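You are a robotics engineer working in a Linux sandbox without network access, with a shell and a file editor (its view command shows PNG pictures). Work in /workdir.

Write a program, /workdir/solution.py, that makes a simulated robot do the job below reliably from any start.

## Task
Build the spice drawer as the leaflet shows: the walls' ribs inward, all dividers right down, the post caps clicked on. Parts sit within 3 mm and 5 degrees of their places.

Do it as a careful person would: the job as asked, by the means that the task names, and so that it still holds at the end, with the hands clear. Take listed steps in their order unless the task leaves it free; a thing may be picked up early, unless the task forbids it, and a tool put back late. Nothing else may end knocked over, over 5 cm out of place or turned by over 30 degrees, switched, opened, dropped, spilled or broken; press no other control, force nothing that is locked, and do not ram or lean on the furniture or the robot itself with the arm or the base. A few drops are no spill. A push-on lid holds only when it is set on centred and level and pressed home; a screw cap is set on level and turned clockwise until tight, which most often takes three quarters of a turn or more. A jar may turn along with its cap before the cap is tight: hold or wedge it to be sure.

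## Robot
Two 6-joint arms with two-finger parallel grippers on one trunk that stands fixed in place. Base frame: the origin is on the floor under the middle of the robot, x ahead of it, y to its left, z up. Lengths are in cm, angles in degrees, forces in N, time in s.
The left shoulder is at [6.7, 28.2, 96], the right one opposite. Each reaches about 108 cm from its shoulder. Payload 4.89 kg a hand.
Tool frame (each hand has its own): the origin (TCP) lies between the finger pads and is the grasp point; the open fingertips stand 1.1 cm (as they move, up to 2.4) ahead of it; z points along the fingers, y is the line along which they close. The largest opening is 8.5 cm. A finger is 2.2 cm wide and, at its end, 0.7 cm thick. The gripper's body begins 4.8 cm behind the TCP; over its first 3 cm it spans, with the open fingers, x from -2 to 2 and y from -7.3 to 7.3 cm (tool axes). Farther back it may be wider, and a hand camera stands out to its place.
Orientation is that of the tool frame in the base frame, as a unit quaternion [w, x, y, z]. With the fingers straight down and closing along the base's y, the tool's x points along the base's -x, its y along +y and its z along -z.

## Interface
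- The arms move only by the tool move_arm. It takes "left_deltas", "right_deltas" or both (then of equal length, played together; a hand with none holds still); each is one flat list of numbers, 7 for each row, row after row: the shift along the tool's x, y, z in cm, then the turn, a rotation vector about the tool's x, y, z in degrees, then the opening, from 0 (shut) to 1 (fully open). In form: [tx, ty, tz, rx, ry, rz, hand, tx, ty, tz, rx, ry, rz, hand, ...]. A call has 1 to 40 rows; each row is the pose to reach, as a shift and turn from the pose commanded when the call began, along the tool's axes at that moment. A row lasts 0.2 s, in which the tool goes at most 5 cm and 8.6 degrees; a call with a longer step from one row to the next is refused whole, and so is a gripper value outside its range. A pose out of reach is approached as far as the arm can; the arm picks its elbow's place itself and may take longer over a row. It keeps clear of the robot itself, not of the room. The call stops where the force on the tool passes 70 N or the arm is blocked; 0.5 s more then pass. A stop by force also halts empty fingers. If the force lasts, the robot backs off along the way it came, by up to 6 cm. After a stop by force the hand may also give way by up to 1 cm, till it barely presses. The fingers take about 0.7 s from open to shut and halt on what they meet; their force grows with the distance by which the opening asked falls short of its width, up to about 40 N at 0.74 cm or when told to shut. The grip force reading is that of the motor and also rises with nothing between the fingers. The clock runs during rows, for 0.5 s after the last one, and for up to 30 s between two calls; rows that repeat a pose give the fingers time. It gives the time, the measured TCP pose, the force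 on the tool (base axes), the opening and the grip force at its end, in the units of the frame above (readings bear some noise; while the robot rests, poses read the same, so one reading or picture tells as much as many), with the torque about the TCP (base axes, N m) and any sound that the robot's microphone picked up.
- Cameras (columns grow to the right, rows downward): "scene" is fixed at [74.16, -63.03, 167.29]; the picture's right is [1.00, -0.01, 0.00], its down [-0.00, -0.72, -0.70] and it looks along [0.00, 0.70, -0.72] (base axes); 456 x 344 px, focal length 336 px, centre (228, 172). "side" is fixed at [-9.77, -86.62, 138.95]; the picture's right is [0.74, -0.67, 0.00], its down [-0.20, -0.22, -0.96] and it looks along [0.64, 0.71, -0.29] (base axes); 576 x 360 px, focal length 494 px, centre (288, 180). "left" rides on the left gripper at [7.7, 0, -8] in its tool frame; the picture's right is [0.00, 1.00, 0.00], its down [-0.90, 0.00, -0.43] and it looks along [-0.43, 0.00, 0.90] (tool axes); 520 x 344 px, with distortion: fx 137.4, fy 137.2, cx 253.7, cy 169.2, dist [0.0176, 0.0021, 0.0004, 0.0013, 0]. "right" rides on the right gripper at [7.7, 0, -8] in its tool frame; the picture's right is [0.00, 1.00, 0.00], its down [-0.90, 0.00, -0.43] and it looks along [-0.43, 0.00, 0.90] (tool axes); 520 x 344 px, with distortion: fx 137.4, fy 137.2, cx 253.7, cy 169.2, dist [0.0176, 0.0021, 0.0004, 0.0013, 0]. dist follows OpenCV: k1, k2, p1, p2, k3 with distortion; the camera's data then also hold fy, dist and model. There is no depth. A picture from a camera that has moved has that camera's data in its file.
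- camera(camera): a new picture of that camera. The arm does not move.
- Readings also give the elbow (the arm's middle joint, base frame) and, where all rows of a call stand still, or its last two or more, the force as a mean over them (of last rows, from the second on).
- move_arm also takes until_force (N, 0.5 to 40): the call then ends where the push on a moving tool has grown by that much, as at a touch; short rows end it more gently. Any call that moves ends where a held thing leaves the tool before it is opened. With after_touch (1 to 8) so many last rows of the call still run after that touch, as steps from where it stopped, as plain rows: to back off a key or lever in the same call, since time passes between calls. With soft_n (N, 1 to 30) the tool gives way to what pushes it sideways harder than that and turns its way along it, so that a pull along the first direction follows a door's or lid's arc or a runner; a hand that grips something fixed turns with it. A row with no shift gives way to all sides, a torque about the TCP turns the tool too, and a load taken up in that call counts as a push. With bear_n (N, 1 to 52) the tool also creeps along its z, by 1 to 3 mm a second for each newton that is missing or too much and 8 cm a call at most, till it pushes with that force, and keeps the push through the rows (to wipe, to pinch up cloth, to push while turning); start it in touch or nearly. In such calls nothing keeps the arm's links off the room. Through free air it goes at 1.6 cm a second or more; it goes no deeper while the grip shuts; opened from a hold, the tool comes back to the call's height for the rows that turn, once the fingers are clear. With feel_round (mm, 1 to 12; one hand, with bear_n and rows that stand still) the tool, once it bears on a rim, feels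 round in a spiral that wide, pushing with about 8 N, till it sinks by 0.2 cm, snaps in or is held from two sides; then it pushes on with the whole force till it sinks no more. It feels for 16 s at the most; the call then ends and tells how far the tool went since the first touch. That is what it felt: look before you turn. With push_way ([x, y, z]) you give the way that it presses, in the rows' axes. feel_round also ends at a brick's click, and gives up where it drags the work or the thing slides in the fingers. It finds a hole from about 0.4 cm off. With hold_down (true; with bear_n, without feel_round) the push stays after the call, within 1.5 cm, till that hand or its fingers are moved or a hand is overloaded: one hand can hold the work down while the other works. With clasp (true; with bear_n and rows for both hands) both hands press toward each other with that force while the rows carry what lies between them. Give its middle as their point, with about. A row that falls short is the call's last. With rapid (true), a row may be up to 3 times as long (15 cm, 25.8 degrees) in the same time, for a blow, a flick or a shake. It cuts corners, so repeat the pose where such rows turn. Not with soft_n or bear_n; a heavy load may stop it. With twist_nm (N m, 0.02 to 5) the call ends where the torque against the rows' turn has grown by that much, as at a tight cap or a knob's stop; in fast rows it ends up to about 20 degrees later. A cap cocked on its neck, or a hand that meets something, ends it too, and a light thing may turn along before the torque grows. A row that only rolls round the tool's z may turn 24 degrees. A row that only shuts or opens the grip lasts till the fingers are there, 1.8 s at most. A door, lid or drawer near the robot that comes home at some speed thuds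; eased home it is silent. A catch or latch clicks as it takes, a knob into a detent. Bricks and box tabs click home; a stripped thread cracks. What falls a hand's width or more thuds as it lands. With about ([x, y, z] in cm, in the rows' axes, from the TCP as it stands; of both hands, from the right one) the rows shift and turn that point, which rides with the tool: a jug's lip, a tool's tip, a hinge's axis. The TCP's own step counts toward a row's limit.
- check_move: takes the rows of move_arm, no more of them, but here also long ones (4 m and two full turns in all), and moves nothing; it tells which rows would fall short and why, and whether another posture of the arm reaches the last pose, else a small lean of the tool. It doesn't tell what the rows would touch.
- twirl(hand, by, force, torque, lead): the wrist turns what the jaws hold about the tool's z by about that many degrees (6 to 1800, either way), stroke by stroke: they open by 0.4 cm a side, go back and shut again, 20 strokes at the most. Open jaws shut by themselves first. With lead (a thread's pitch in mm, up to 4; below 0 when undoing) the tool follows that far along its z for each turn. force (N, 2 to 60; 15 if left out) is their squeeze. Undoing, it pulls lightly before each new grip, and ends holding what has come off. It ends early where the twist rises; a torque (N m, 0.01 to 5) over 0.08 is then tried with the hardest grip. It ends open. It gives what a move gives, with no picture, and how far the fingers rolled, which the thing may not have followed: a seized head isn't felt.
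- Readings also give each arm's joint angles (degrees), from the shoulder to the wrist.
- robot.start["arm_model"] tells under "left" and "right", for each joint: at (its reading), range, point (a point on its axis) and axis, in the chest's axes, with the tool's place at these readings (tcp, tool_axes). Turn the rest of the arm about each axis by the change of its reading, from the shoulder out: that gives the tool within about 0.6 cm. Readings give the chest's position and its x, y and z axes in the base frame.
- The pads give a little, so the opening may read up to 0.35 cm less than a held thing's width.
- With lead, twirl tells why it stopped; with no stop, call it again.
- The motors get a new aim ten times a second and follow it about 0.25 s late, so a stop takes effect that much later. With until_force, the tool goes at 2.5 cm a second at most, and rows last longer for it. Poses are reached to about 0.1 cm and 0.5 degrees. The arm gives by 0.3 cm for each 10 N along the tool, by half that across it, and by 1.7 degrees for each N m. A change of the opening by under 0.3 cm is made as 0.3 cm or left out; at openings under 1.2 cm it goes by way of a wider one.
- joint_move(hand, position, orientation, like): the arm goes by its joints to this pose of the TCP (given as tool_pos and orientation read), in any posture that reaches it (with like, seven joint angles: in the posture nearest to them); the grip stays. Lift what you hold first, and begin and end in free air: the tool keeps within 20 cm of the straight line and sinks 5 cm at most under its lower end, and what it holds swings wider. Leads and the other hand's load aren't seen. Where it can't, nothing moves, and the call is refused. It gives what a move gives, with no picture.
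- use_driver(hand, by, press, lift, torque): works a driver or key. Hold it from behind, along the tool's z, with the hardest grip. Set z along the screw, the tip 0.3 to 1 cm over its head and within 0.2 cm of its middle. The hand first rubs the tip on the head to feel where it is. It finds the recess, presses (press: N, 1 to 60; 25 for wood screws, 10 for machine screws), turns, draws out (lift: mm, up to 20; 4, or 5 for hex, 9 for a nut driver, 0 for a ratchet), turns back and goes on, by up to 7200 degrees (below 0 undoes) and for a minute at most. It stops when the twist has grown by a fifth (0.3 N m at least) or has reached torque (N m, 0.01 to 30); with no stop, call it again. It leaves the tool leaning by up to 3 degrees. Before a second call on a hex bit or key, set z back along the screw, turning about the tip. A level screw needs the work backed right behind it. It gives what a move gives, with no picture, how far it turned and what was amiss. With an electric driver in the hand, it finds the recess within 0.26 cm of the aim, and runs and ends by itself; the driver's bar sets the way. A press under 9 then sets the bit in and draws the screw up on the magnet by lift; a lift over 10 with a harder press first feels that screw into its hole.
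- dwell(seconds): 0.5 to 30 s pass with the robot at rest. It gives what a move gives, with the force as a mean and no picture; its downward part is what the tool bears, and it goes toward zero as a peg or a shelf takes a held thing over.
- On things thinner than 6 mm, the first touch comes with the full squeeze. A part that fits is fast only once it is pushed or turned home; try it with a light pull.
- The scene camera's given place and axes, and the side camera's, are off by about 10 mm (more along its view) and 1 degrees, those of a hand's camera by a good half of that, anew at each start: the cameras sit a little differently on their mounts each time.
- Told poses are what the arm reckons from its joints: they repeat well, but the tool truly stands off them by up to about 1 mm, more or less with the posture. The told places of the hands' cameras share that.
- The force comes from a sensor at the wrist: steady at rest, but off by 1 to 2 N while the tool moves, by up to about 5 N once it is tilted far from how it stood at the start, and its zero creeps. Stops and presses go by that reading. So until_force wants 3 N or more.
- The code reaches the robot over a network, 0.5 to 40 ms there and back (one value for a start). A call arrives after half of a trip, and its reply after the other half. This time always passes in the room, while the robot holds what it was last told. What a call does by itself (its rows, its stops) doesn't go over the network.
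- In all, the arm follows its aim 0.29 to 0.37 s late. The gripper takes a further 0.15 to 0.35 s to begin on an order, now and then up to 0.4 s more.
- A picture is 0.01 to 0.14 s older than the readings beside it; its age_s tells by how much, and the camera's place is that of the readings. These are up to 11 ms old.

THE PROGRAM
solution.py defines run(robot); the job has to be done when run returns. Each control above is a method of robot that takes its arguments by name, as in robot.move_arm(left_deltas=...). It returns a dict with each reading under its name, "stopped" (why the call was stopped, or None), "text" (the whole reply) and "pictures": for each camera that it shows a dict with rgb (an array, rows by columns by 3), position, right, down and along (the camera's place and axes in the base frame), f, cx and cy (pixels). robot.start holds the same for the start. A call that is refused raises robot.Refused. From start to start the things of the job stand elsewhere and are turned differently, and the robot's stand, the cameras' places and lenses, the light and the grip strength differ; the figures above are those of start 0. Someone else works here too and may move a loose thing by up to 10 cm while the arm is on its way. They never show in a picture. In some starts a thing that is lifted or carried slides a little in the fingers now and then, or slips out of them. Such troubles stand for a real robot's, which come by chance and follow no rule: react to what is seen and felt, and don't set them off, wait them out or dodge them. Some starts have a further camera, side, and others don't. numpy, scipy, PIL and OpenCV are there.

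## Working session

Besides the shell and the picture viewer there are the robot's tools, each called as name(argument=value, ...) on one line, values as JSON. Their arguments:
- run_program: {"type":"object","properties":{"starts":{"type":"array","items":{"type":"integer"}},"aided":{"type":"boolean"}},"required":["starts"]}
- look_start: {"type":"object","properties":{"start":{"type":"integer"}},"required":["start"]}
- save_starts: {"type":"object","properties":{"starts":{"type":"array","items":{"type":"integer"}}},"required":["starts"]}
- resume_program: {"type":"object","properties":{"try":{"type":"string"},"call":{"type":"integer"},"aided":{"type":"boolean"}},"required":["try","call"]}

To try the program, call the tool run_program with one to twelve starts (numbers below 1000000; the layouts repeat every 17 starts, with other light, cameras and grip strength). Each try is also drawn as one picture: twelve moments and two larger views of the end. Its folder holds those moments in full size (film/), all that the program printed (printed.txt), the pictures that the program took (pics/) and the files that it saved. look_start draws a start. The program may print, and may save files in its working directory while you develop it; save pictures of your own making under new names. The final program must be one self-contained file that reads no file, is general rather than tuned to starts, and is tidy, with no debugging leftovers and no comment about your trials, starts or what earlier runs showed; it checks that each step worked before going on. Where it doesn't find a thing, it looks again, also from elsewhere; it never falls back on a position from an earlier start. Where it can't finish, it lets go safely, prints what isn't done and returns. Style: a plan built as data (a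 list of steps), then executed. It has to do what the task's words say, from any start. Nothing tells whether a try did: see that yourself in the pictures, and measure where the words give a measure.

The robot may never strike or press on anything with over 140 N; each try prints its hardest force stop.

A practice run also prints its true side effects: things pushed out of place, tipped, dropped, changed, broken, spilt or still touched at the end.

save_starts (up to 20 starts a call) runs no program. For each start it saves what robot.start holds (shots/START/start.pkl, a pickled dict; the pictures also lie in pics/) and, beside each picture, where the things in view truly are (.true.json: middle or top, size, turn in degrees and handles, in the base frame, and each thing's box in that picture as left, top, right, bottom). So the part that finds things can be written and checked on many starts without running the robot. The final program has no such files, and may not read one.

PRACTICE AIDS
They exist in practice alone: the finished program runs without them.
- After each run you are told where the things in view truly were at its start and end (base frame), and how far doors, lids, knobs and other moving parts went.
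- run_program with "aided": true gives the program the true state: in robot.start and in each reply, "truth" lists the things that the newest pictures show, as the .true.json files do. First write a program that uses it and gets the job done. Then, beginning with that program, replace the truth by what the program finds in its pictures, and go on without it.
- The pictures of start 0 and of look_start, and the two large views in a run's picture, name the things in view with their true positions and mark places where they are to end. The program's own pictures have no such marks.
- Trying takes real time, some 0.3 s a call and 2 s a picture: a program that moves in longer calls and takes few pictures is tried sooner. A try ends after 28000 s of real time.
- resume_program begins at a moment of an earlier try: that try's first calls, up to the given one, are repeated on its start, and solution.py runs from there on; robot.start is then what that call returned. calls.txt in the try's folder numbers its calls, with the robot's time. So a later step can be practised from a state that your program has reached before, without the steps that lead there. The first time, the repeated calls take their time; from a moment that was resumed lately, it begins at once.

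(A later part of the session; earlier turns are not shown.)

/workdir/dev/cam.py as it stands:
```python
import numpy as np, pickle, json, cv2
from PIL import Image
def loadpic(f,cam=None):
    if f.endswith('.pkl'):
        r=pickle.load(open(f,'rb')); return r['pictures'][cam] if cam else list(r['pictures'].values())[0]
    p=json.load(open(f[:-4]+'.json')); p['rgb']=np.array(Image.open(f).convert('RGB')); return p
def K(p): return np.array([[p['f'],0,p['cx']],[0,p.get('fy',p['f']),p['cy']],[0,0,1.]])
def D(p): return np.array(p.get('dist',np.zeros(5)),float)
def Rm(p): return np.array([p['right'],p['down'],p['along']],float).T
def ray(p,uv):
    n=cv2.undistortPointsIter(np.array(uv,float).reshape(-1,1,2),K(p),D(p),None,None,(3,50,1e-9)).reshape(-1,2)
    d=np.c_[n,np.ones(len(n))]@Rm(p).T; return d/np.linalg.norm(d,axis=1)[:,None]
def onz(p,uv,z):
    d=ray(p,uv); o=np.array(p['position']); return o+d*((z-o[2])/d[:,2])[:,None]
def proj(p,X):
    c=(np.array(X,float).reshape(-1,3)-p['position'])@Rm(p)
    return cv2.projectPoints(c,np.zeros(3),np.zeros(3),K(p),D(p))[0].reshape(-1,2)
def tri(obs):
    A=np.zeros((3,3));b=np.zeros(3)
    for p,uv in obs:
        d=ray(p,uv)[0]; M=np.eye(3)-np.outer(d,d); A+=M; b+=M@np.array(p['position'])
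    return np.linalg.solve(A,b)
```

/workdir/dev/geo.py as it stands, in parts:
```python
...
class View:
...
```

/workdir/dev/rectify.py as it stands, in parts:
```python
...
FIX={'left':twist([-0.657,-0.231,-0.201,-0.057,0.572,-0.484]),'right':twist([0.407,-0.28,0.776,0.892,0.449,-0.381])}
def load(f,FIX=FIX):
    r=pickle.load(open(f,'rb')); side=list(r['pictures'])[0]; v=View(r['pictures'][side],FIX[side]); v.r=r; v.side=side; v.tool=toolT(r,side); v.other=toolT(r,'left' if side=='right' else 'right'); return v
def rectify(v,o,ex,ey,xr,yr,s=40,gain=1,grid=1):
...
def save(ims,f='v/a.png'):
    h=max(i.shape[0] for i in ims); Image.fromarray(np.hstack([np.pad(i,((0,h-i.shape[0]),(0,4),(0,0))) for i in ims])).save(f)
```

View /workdir/v/a.png

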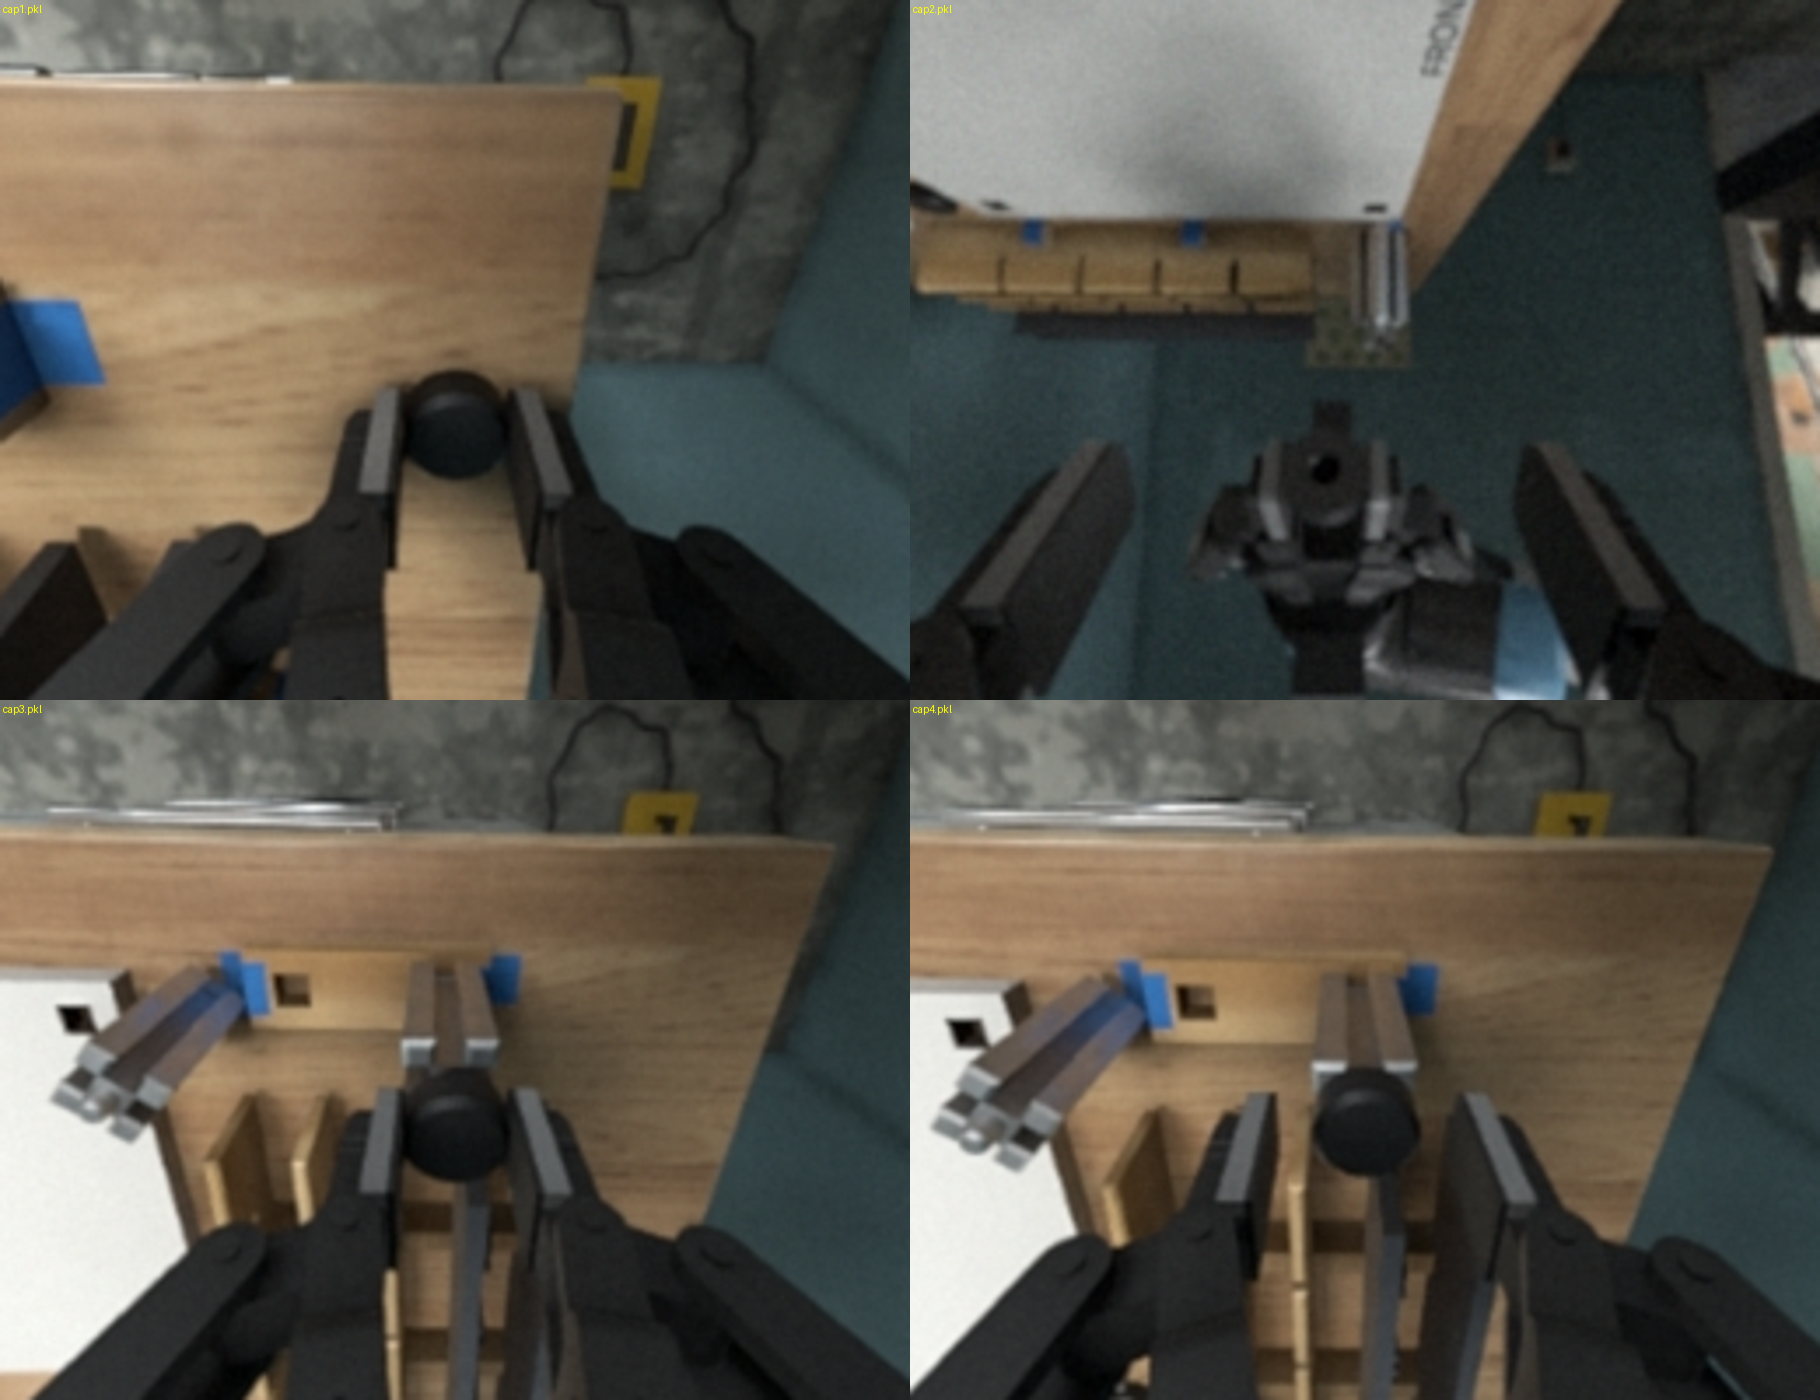

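```bash
cd /workdir; python3 - <<'E'
import sys; sys.path.insert(0,'dev')
from cam import *
np.set_printoptions(precision=1,suppress=True)
g=loadpic('runs/003_start0/g.pkl'); print('floor corner',onz(g,[[352,160]],0))
from rectify import *
def L(f):
    r=pickle.load(open(f,'rb')); side=list(r['pictures'])[0]; return View(r['pictures'][side],FIX[side])
o=np.array([77.17,7.86,0])
a=rectify(L('runs/007_start0/top.pkl'),o+[0,0,92.6],[1,0,0],[0,1,0],(-22,-6),(15,36),s=25)
b=rectify(L('runs/003_start0/f.pkl'),o+[0,0,93.2],[1,0,0],[0,1,0],(-8,22),(15,40),s=21)
c=rectify(L('runs/003_start0/i.pkl'),o+[0,0,93.2],[1,0,0],[0,1,0],(-8,22),(-42,-17),s=21)
d=rectify(L('runs/003_start0/j.pkl'),o+[0,0,93],[1,0,0],[0,1,0],(-8,22),(-60,-35),s=21)
e=rectify(L('runs/006_start0/cal_right11.pkl'),o+[0,-21.05,91],[1,0,0],[0,0,-1],(-6,20),(-7,2),s=40)
f=rectify(L('runs/006_start0/cal_left10.pkl'),o+[0,21.2,91],[1,0,0],[0,0,-1],(-2,20),(-7,2),s=40)
save([a,b,c],'v/a.png'); save([e,f],'v/b.png')
A=Image.open('v/a.png');B=Image.open('v/b.png');W=Image.new('RGB',(max(A.width,B.width),A.height+B.height));W.paste(A,(0,0));W.paste(B,(0,A.height));W.save('v/a.png')
E
```

```text
floor corner [[120.7 131.7   0. ]]
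```

View /workdir/v/a.png

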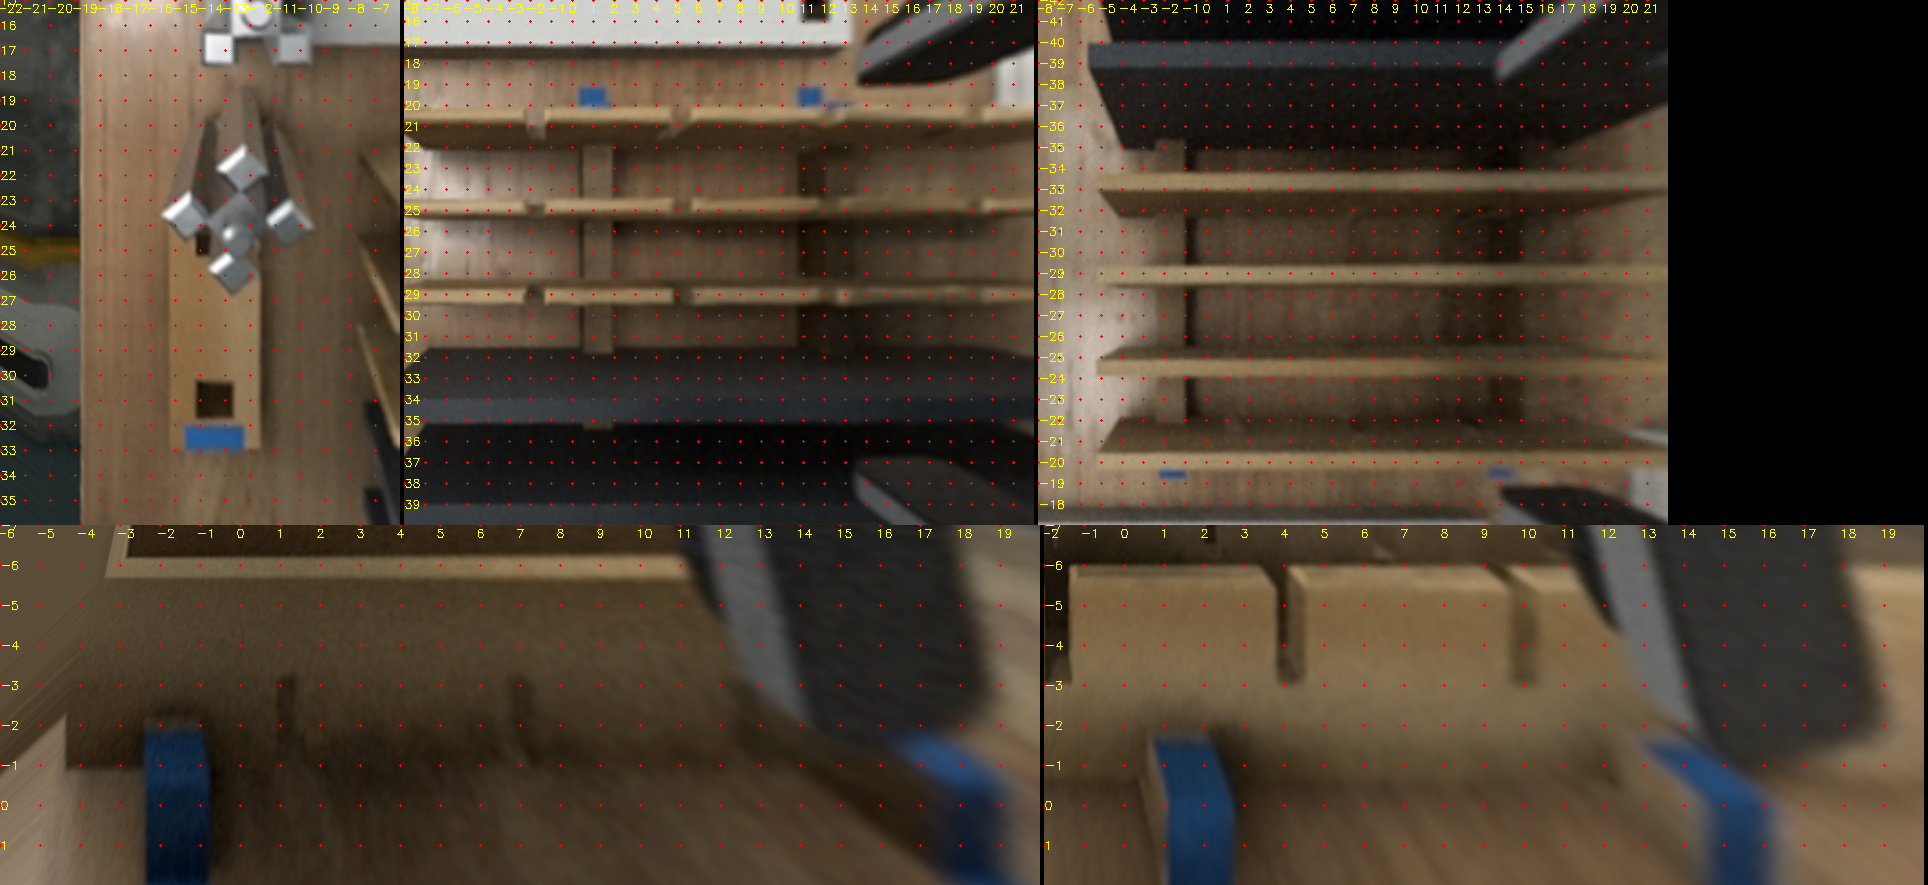

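```bash
cd /workdir; ls; ls dev runs shots; cat dev/kin.py; cat dev/geo.py
```

```text
dev
mont.py
pics
runs
shots
solution.py
start0
up.py
v
dev:
cam.py
geo.py
kin.py
lib0.py
lib1.py
rectify.py
t_cal.py

runs:
002_start3
003_start0
004_start0
006_start0
007_start0
008_start0

shots:
0
1
10
1003
11
12
13
14
15
16
17
18
2
20
3
34
37
4
5
6
7
8
9
import numpy as np
from scipy.spatial.transform import Rotation as Rot
L1,L2,D4,D5,D6=42.5,39.2,13.3,10.0,24.2
def ik(side,p,R):
    s=1 if side=='left' else -1
    z=R[:,2]; w=p-D6*z-np.array([6,42*s,96.0])
    r=np.hypot(w[0],w[1]); az=np.arctan2(w[1],w[0])+s*np.arcsin(D4/r)
    f=np.array([np.cos(az),np.sin(az),0]); n=np.array([-f[1],f[0],0])
    pitch=np.arctan2(z@f,-z[2]); a=f*np.cos(pitch)+np.array([0,0,np.sin(pitch)])
    u,v=(w-D5*a)@f,(w-D5*a)[2]; d=np.hypot(u,v)
    c=np.clip((d*d-L1*L1-L2*L2)/(2*L1*L2),-1,1); el=np.arccos(c)
    sh=np.arctan2(u,v)-np.arctan2(L2*np.sin(el),L1+L2*c)
    q5=np.pi/2+s*np.arcsin(z@n)
    q6=np.arctan2(-(R[:,1]@a),-(R[:,0]@a))
    return np.degrees([-s*az,sh,el,sh+el+pitch,q5,s*q6]),L1+L2-d
if __name__=='__main__':
    np.set_printoptions(precision=1,suppress=True)
    Q=lambda q:Rot.from_quat([q[1],q[2],q[3],q[0]]).as_matrix()
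    print(ik('left',np.array([87.96,8,112.03]),Q([.215,0,.977,.001])),[15.6, 45.3, 38.7, 108.0, 96.6, 14.2])
    print(ik('right',np.array([84.02, -35.92, 103.98]),Q([0.001, 0.708, -0.707, -0.001])),[-5.4, 41.2, 48.4, 89.4, 90.0, -95.5])
    print(ik('left',np.array([59.97, 25.02, 118.08]),Q([0.571, 0.0, 0.821, -0.002])),[6.3, -4.6, 127.5, 192.5, 95.9, 2.4])
    rz=lambda a:Rot.from_euler('z',a,degrees=True).as_matrix(); ry=lambda a:Rot.from_euler('y',a,degrees=True).as_matrix()
    DOWN=np.diag([-1.,1,-1])
    print(ik('left',np.array([107.46, 18.92, 114.77]),ry(-55)@DOWN))
    for x,y in ((89.3,3),(94.3,3),(94.3,-2)):
        print('far wall',x,y)
        for off in (0,4,8):
            print(off,[round(ik('left',np.array([x,abs(y)+off,106.5]),rz(-90)@ry(-t)@DOWN)[1],1) for t in (0,15,30,45,55,65,75)])
import numpy as np, cv2
from scipy.spatial.transform import Rotation as Rot
def pose(R=None,p=(0,0,0)):
    T=np.eye(4); T[:3,3]=p
    if R is not None: T[:3,:3]=R
    return T
def rot(v): return cv2.Rodrigues(np.radians(np.asarray(v,float)))[0]
def twist(x): return pose(rot(x[3:6]),x[:3])
def inv(T): return pose(T[:3,:3].T,-T[:3,:3].T@T[:3,3])
def apply(T,P): return P@T[:3,:3].T+T[:3,3]
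class View:
    def __init__(s,pic,fix=None):
        s.told=pose(np.column_stack([pic['right'],pic['down'],pic['along']]),pic['position'])
        u,_,v=np.linalg.svd(s.told[:3,:3]); s.told[:3,:3]=u@v
        s.T=s.told if fix is None else s.told@fix
        s.f=np.array([pic['f'],pic.get('fy',pic['f'])]); s.c=np.array([pic['cx'],pic['cy']]); s.dist=np.array(pic.get('dist',np.zeros(5)))
        s.rgb=pic['rgb']; s.img=pic['rgb'].astype(np.float32)
    def project(s,P,T=None):
        T=s.T if T is None else T
        c=(P-T[:3,3])@T[:3,:3]; z=np.maximum(c[...,2],1e-3); x,y=c[...,0]/z,c[...,1]/z
        k1,k2,p1,p2,k3=s.dist; r=np.minimum(x*x+y*y,9); g=1+r*(k1+r*(k2+r*k3))
        return np.stack([x*g+2*p1*x*y+p2*(r+2*x*x),y*g+p1*(r+2*y*y)+2*p2*x*y],-1)*s.f+s.c
    def sample(s,uv):
        uv=uv.astype(np.float32); return cv2.remap(s.img,uv[...,0],uv[...,1],cv2.INTER_CUBIC,borderMode=cv2.BORDER_REPLICATE)
def hidden(eye,P,boxes):
    out=np.zeros(len(P),bool)
    for T,h in boxes:
        o=(eye-T[:3,3])@T[:3,:3]; d=(P-eye)@T[:3,:3]; d[np.abs(d)<1e-9]=1e-9
        a,b=(-h-o)/d,(h-o)/d; t0,t1=np.minimum(a,b).max(1),np.maximum(a,b).min(1)
        out|=(t0<t1)&(t0<1)&(t1>0)
    return out
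def seg(a,b,n,m=0.15):
    a,b=np.array(a,float),np.array(b,float); L=np.linalg.norm(b-a); t=np.linspace(m/L,1-m/L,n)[:,None]
    return np.hstack([a+(b-a)*t,np.tile((b-a)/L,(n,1))])
def loop(pts,n,m=.15): return np.vstack([seg(pts[i-1],pts[i],n,m) for i in range(len(pts))])
def rect(cx,cy,a,b,z,n,m=.15): return loop([(cx-a,cy-b,z),(cx+a,cy-b,z),(cx+a,cy+b,z),(cx-a,cy+b,z)],n,m)
def match(view,uv,n,reach,floor=6):
    k=np.arange(-reach-1,reach+1.01,.5)
    prof=view.sample(uv[:,None]+k[None,:,None]*n[:,None])
    g=np.linalg.norm(prof[:,2:]-prof[:,:-2],axis=2)
    peak=(g[:,1:-1]>=g[:,:-2])&(g[:,1:-1]>g[:,2:])
    w=g[:,1:-1]*peak*np.exp(-.5*(k[2:-2]/reach)**2)
    i=w.argmax(1)+1; r=np.arange(len(uv)); a,b,c=g[r,i-1],g[r,i],g[r,i+1]
    off=k[i+1]+.25*(a-c)/np.minimum(a-2*b+c,-1e-6)
    return off,np.where(w.max(1)>floor,b,0)
def fit(make,x0,sigma,reaches,verbose=False):
    """make(x) -> list of (view, camT, world samples Nx6, boxes)"""
    x=np.array(x0,float); sigma=np.array(sigma,float)
    for reach in reaches:
        M=[]
        for view,T,E,boxes in make(x):
            uv=view.project(E[:,:3],T); t=view.project(E[:,:3]+.01*E[:,3:],T)-uv; t/=np.linalg.norm(t,axis=1)[:,None]+1e-12
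            h,w=view.rgb.shape[:2]
            ok=(uv>4).all(1)&(uv[:,0]<w-5)&(uv[:,1]<h-5)&~hidden(T[:3,3],E[:,:3],boxes)
            i=np.flatnonzero(ok); n=np.c_[-t[i,1],t[i,0]]
            if len(i)==0: M.append((i,n,np.zeros(0))); continue
            off,g=match(view,uv[i],n,reach); k=g>0
            M.append((i[k],n[k],((uv[i]*n).sum(1)+off)[k]))
        res=lambda x: np.concatenate([(v.project(E[i,:3],T)*n).sum(1)-c for (v,T,E,_),(i,n,c) in zip(make(x),M)])
        r=res(x); J=np.column_stack([(res(x+e*1e-3)-r)/1e-3 for e in np.eye(len(x))]); d=np.zeros(len(x))
        for _ in range(6):
            e=r+J@d; w=1/(1+(e/(.2*reach))**2)/.5**2
            H=J.T@(J*w[:,None])+np.diag(sigma**-2.); d=-np.linalg.solve(H,J.T@(w*r)+(x-x0)/sigma**2)
        x=x+d
        if verbose: print(reach,len(r),np.median(abs(e)).round(3),x.round(3))
    return x,np.sqrt(np.diag(np.linalg.inv(H))),M,res(x)
def draw(view,T,E,boxes,s=3,im=None,col=(255,0,0)):
    if im is None: im=cv2.resize(view.rgb,None,fx=s,fy=s,interpolation=cv2.INTER_CUBIC)
    uv=view.project(E[:,:3],T)[~hidden(T[:3,3],E[:,:3],boxes)]
    for u in uv: 
        if abs(u).max()<2000: cv2.circle(im,tuple(int(round(a)) for a in (u+.5)*s-.5),1,col,-1)
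    return im
MOUNT=None
def gripper_boxes(Tt,gap):
    tip=np.sqrt(5.75**2-(gap/2-.55)**2)-3.3; g=gap/2; B=[]
    def box(x,y0,y1,z0,z1): B.append((Tt@pose(p=(0,(y0+y1)/2,(z0+z1)/2)),np.array([x,abs(y1-y0)/2,(z1-z0)/2])))
    for s in (-1,1):
        box(1.5,s*(g-.5),s*(g+1.4),tip-4,tip+.5); box(2.3,s*max(g-2.5,0),s*7.8,-9,tip-2.4)
    box(3.8,-4,4,-14,-5.5)
    return B
def toolT(r,side): 
    q=r['arm'][side+'_orientation']; return pose(Rot.from_quat([*q[1:],q[0]]).as_matrix(),r['arm'][side+'_tool_pos'])
```

```bash
cd /workdir; cat dev/lib1.py; cat dev/t_cal.py; cat dev/rectify.py; cat up.py mont.py
```

```text
import numpy as np, pickle, time, cv2
from scipy.spatial.transform import Rotation as Rot
np.set_printoptions(precision=3,suppress=True,linewidth=150)
def quat_R(q): return Rot.from_quat([q[1],q[2],q[3],q[0]]).as_matrix()
def rz(a): return Rot.from_euler('z',a,degrees=True).as_matrix()
def ry(a): return Rot.from_euler('y',a,degrees=True).as_matrix()
def rx(a): return Rot.from_euler('x',a,degrees=True).as_matrix()
DOWN=np.diag([-1.,1.,-1.])
L1,L2,D4,D5,D6=42.5,39.2,13.3,10.0,24.2
def ik(side,p,R):
    s=1 if side=='left' else -1
    z=R[:,2]; w=p-D6*z-np.array([6,42*s,96.0])
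    r=np.hypot(w[0],w[1]); az=np.arctan2(w[1],w[0])+s*np.arcsin(D4/r)
    f=np.array([np.cos(az),np.sin(az),0]); n=np.array([-f[1],f[0],0])
    pitch=np.arctan2(z@f,-z[2]); a=f*np.cos(pitch)+np.array([0,0,np.sin(pitch)])
    u,v=(w-D5*a)@f,(w-D5*a)[2]; d=np.hypot(u,v)
    return L1+L2-d
class Arm:
    def __init__(s,robot,name):
        s.robot,s.name=robot,name; s.r=robot.start; s.sync(); s.open=min(1,s.r[name+'_finger_gap']/8.5)
    def sync(s):
        s.p=np.array(s.r[s.name+'_tool_pos']); s.R=quat_R(s.r[s.name+'_orientation'])
    def get(s,k): return np.array(s.r[s.name+'_'+k])
    def show(s,tag=''):
        extra=[l[:150] for l in s.r['text'].split('\n') if not l.startswith(('stopped','left_','right_','chest','clock','left joints','right joints'))]
        print(tag,s.get('tool_pos'),s.get('orientation'),'F',s.get('wrist_force'),'T',s.get('ft_torque'),'gap',s.get('finger_gap'),s.get('finger_force'),'t',s.r['clock'],(s.r['stopped'] or '')[:30],extra)
    def mp(s): return np.array(s.r[s.name+'_tool_pos'])
    def mR(s): return quat_R(s.r[s.name+'_orientation'])
    def rows(s,rows,**kw):
        s.r=s.robot.move_arm(**{s.name+'_deltas':[float(x) for r in rows for x in r]},**kw); s.open=rows[-1][6]
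        d=np.array(rows[-1][:3]); w=np.array(rows[-1][3:6]); k=1
        if s.r['stopped'] and d@d>0: k=(s.mp()-s.p)@s.R@d/(d@d)
        s.p=s.p+s.R@d*k; s.R=s.R@Rot.from_rotvec(w*k,degrees=True).as_matrix()
        if np.linalg.norm(s.p-s.mp())>2.5: s.show('LOST'); s.sync()
        return s.r
    def fine(s,p=None,R=None,n=3,tag=None):
        p=s.p.copy() if p is None else np.array(p,float); R=s.R.copy() if R is None else R
        for i in range(n+1):
            e=p-s.mp(); w=Rot.from_matrix(R@s.mR().T).as_rotvec(degrees=True)
            if tag: print(tag,i,e,w)
            if i==n or (abs(e).max()<.015 and abs(w).max()<.13): break
            s.rel(e,w,hold=1)
    def rel(s,d,w=(0,0,0),n=1,hold=0,**kw):
        d=s.R.T@np.array(d,float); w=s.R.T@np.array(w,float)
        return s.rows([[*(d*min(k,n)/n),*(w*min(k,n)/n),s.open] for k in range(1,n+1+hold)],**kw)
    def grip(s,cm): return s.rows([[0,0,0,0,0,0,cm/8.5]]*3)
    def go(s,p=None,R=None,o=None,step=4.0,turn=8.0,hold=0,**kw):
        p=s.p if p is None else np.array(p,float); R=s.R if R is None else R; o=s.open if o is None else o/8.5
        if ik(s.name,p,R)<0.3: print('UNREACHABLE',p); raise SystemExit
        while True:
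            d=s.R.T@(p-s.p); w=Rot.from_matrix(s.R.T@R).as_rotvec(degrees=True)
            n=max(1,int(np.ceil(max(np.linalg.norm(d)/step,np.linalg.norm(w)/turn))))
            m=min(n,40-hold)
            rows=[[*(d*k/n),*(w*k/n),o] for k in range(1,m+1)]
            if m==n: rows+=[rows[-1]]*hold
            s.rows(rows,**kw)
            if s.r['stopped'] or m==n:
                if np.linalg.norm(s.p-p)>1 and not kw: s.show('SHORT')
                return s.r
    def snap(s,tag):
        r=s.robot.camera(camera=s.name); r['arm']={k:v for k,v in s.r.items() if k!='pictures'}
        pickle.dump(r,open(f'{tag}.pkl','wb')); return r
CAMP=np.array([7.7,0,-8.]); CAMA=np.array([-.4294,0,.9031])
def viewpose(target,dist,R,ax=CAMA):
    return np.array(target)-R@(CAMP+np.array(ax)/np.linalg.norm(ax)*dist)
import sys,glob,pickle; sys.path.insert(0,'dev')
from geo import *
from PIL import Image
np.set_printoptions(precision=3,suppress=True,linewidth=170)
for side in ('left','right'):
    V=[]
    for f in sorted(glob.glob(f'runs/006_start0/cal_{side}*.pkl')):
        r=pickle.load(open(f,'rb')); v=View(r['pictures'][side]); v.tool=toolT(r,side); v.gb=gripper_boxes(v.tool,8.5); V.append(v)
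    print(inv(V[0].tool)@V[0].told)
    def make(x):
        B=pose(rot([0,0,x[9]]),x[6:9]); a,b,hx,hy,h=x[10:15]
        E=np.vstack([rect(0,0,a,b,0,25,.5)]+[rect(i*hx,j*hy,h,h,0,3,.35) for i in(-1,1) for j in(-1,1)])
        E=np.hstack([apply(B,E[:,:3]),E[:,3:]@B[:3,:3].T])
        for v in V: v.c=np.array([253.7,169.2])+x[15:17]; v.f=np.array([137.4,137.2])*(1+x[17]/100)
        return [(v,v.told@twist(x),E,v.gb) for v in V]
    x0=np.r_[np.zeros(6),77.3,8,92.6,0,14,17,12,15,.7,0,0,0]
    x,sd,M,r=fit(make,x0,[1]*3+[1]*3+[2,2,2,2]+[.01]*5+[.001]*3,[10,8,6,4,3])
    for sg in ([.001]*3,[2,2,1]):
        x,sd,M,r=fit(make,x,[1]*3+[1]*3+[2,2,2,2]+[1]*5+sg,[3,2,2,1.5]); print(side,x,'\n',sd,np.median(abs(r)),len(r))
    k=0
    for (v,T,E,b),(i,n,c) in zip(make(x),M):
        e=r[k:k+len(i)];k+=len(i); print(len(i),np.median(abs(e)).round(2),np.linalg.lstsq(n,e,rcond=None)[0])
    ims=[draw(*m,s=2) for m in make(x)[:4]]
    Image.fromarray(np.vstack([np.hstack(ims[:2]),np.hstack(ims[2:])])).save(f'v/{side}.png')
import sys,glob,pickle; sys.path.insert(0,'dev')
from geo import *
from PIL import Image
np.set_printoptions(precision=3,suppress=True,linewidth=170)
FIX={'left':twist([-0.657,-0.231,-0.201,-0.057,0.572,-0.484]),'right':twist([0.407,-0.28,0.776,0.892,0.449,-0.381])}
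def load(f,FIX=FIX):
    r=pickle.load(open(f,'rb')); side=list(r['pictures'])[0]; v=View(r['pictures'][side],FIX[side]); v.r=r; v.side=side; v.tool=toolT(r,side); v.other=toolT(r,'left' if side=='right' else 'right'); return v
def rectify(v,o,ex,ey,xr,yr,s=40,gain=1,grid=1):
    xs=np.arange(xr[0],xr[1],1/s); ys=np.arange(yr[0],yr[1],1/s)
    P=np.array(o)+xs[None,:,None]*np.array(ex)+ys[:,None,None]*np.array(ey)
    im=np.clip(v.sample(v.project(P))*gain,0,255).astype(np.uint8).copy()
    for x in np.arange(np.ceil(xr[0]),xr[1],grid):
        cv2.putText(im,f'{x:g}',(int((x-xr[0])*s)-4,12),0,.4,(255,255,0))
        for y in np.arange(np.ceil(yr[0]),yr[1],grid): cv2.circle(im,(int((x-xr[0])*s),int((y-yr[0])*s)),1,(255,0,0),-1)
    for y in np.arange(np.ceil(yr[0]),yr[1],grid): cv2.putText(im,f'{y:g}',(0,int((y-yr[0])*s)+4),0,.4,(255,255,0))
    return im
def save(ims,f='v/a.png'):
    h=max(i.shape[0] for i in ims); Image.fromarray(np.hstack([np.pad(i,((0,h-i.shape[0]),(0,4),(0,0))) for i in ims])).save(f)
import sys
from PIL import Image
# up.py src dst scale [l t r b]
im=Image.open(sys.argv[1]).convert('RGB'); s=float(sys.argv[3])
if len(sys.argv)>4: im=im.crop(tuple(map(int,sys.argv[4:8])))
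im.resize((int(im.width*s),int(im.height*s)),Image.BICUBIC).save(sys.argv[2])
import sys,pickle
from PIL import Image, ImageDraw
import numpy as np
def load(f):
    if f.endswith('.pkl'):
        r=pickle.load(open(f,'rb')); p=list(r['pictures'].values())[0]; return Image.fromarray(p['rgb'])
    return Image.open(f).convert('RGB')
# mont.py out scale cols [crop=l,t,r,b] files...
out,s,cols=sys.argv[1],float(sys.argv[2]),int(sys.argv[3]); fs=sys.argv[4:]; crop=None
if fs[0].startswith('crop='): crop=tuple(map(int,fs[0][5:].split(','))); fs=fs[1:]
ims=[load(f) for f in fs]
if crop: ims=[i.crop(crop) for i in ims]
ims=[i.resize((int(i.width*s),int(i.height*s)),Image.BICUBIC) for i in ims]
w=max(i.width for i in ims);h=max(i.height for i in ims)
W=Image.new('RGB',(w*cols,h*((len(ims)+cols-1)//cols)))
for k,i in enumerate(ims):
    ImageDraw.Draw(i).text((3,3),fs[k].split('/')[-1],fill=(255,255,0))
    W.paste(i,((k%cols)*w,(k//cols)*h))
W.save(out)
```

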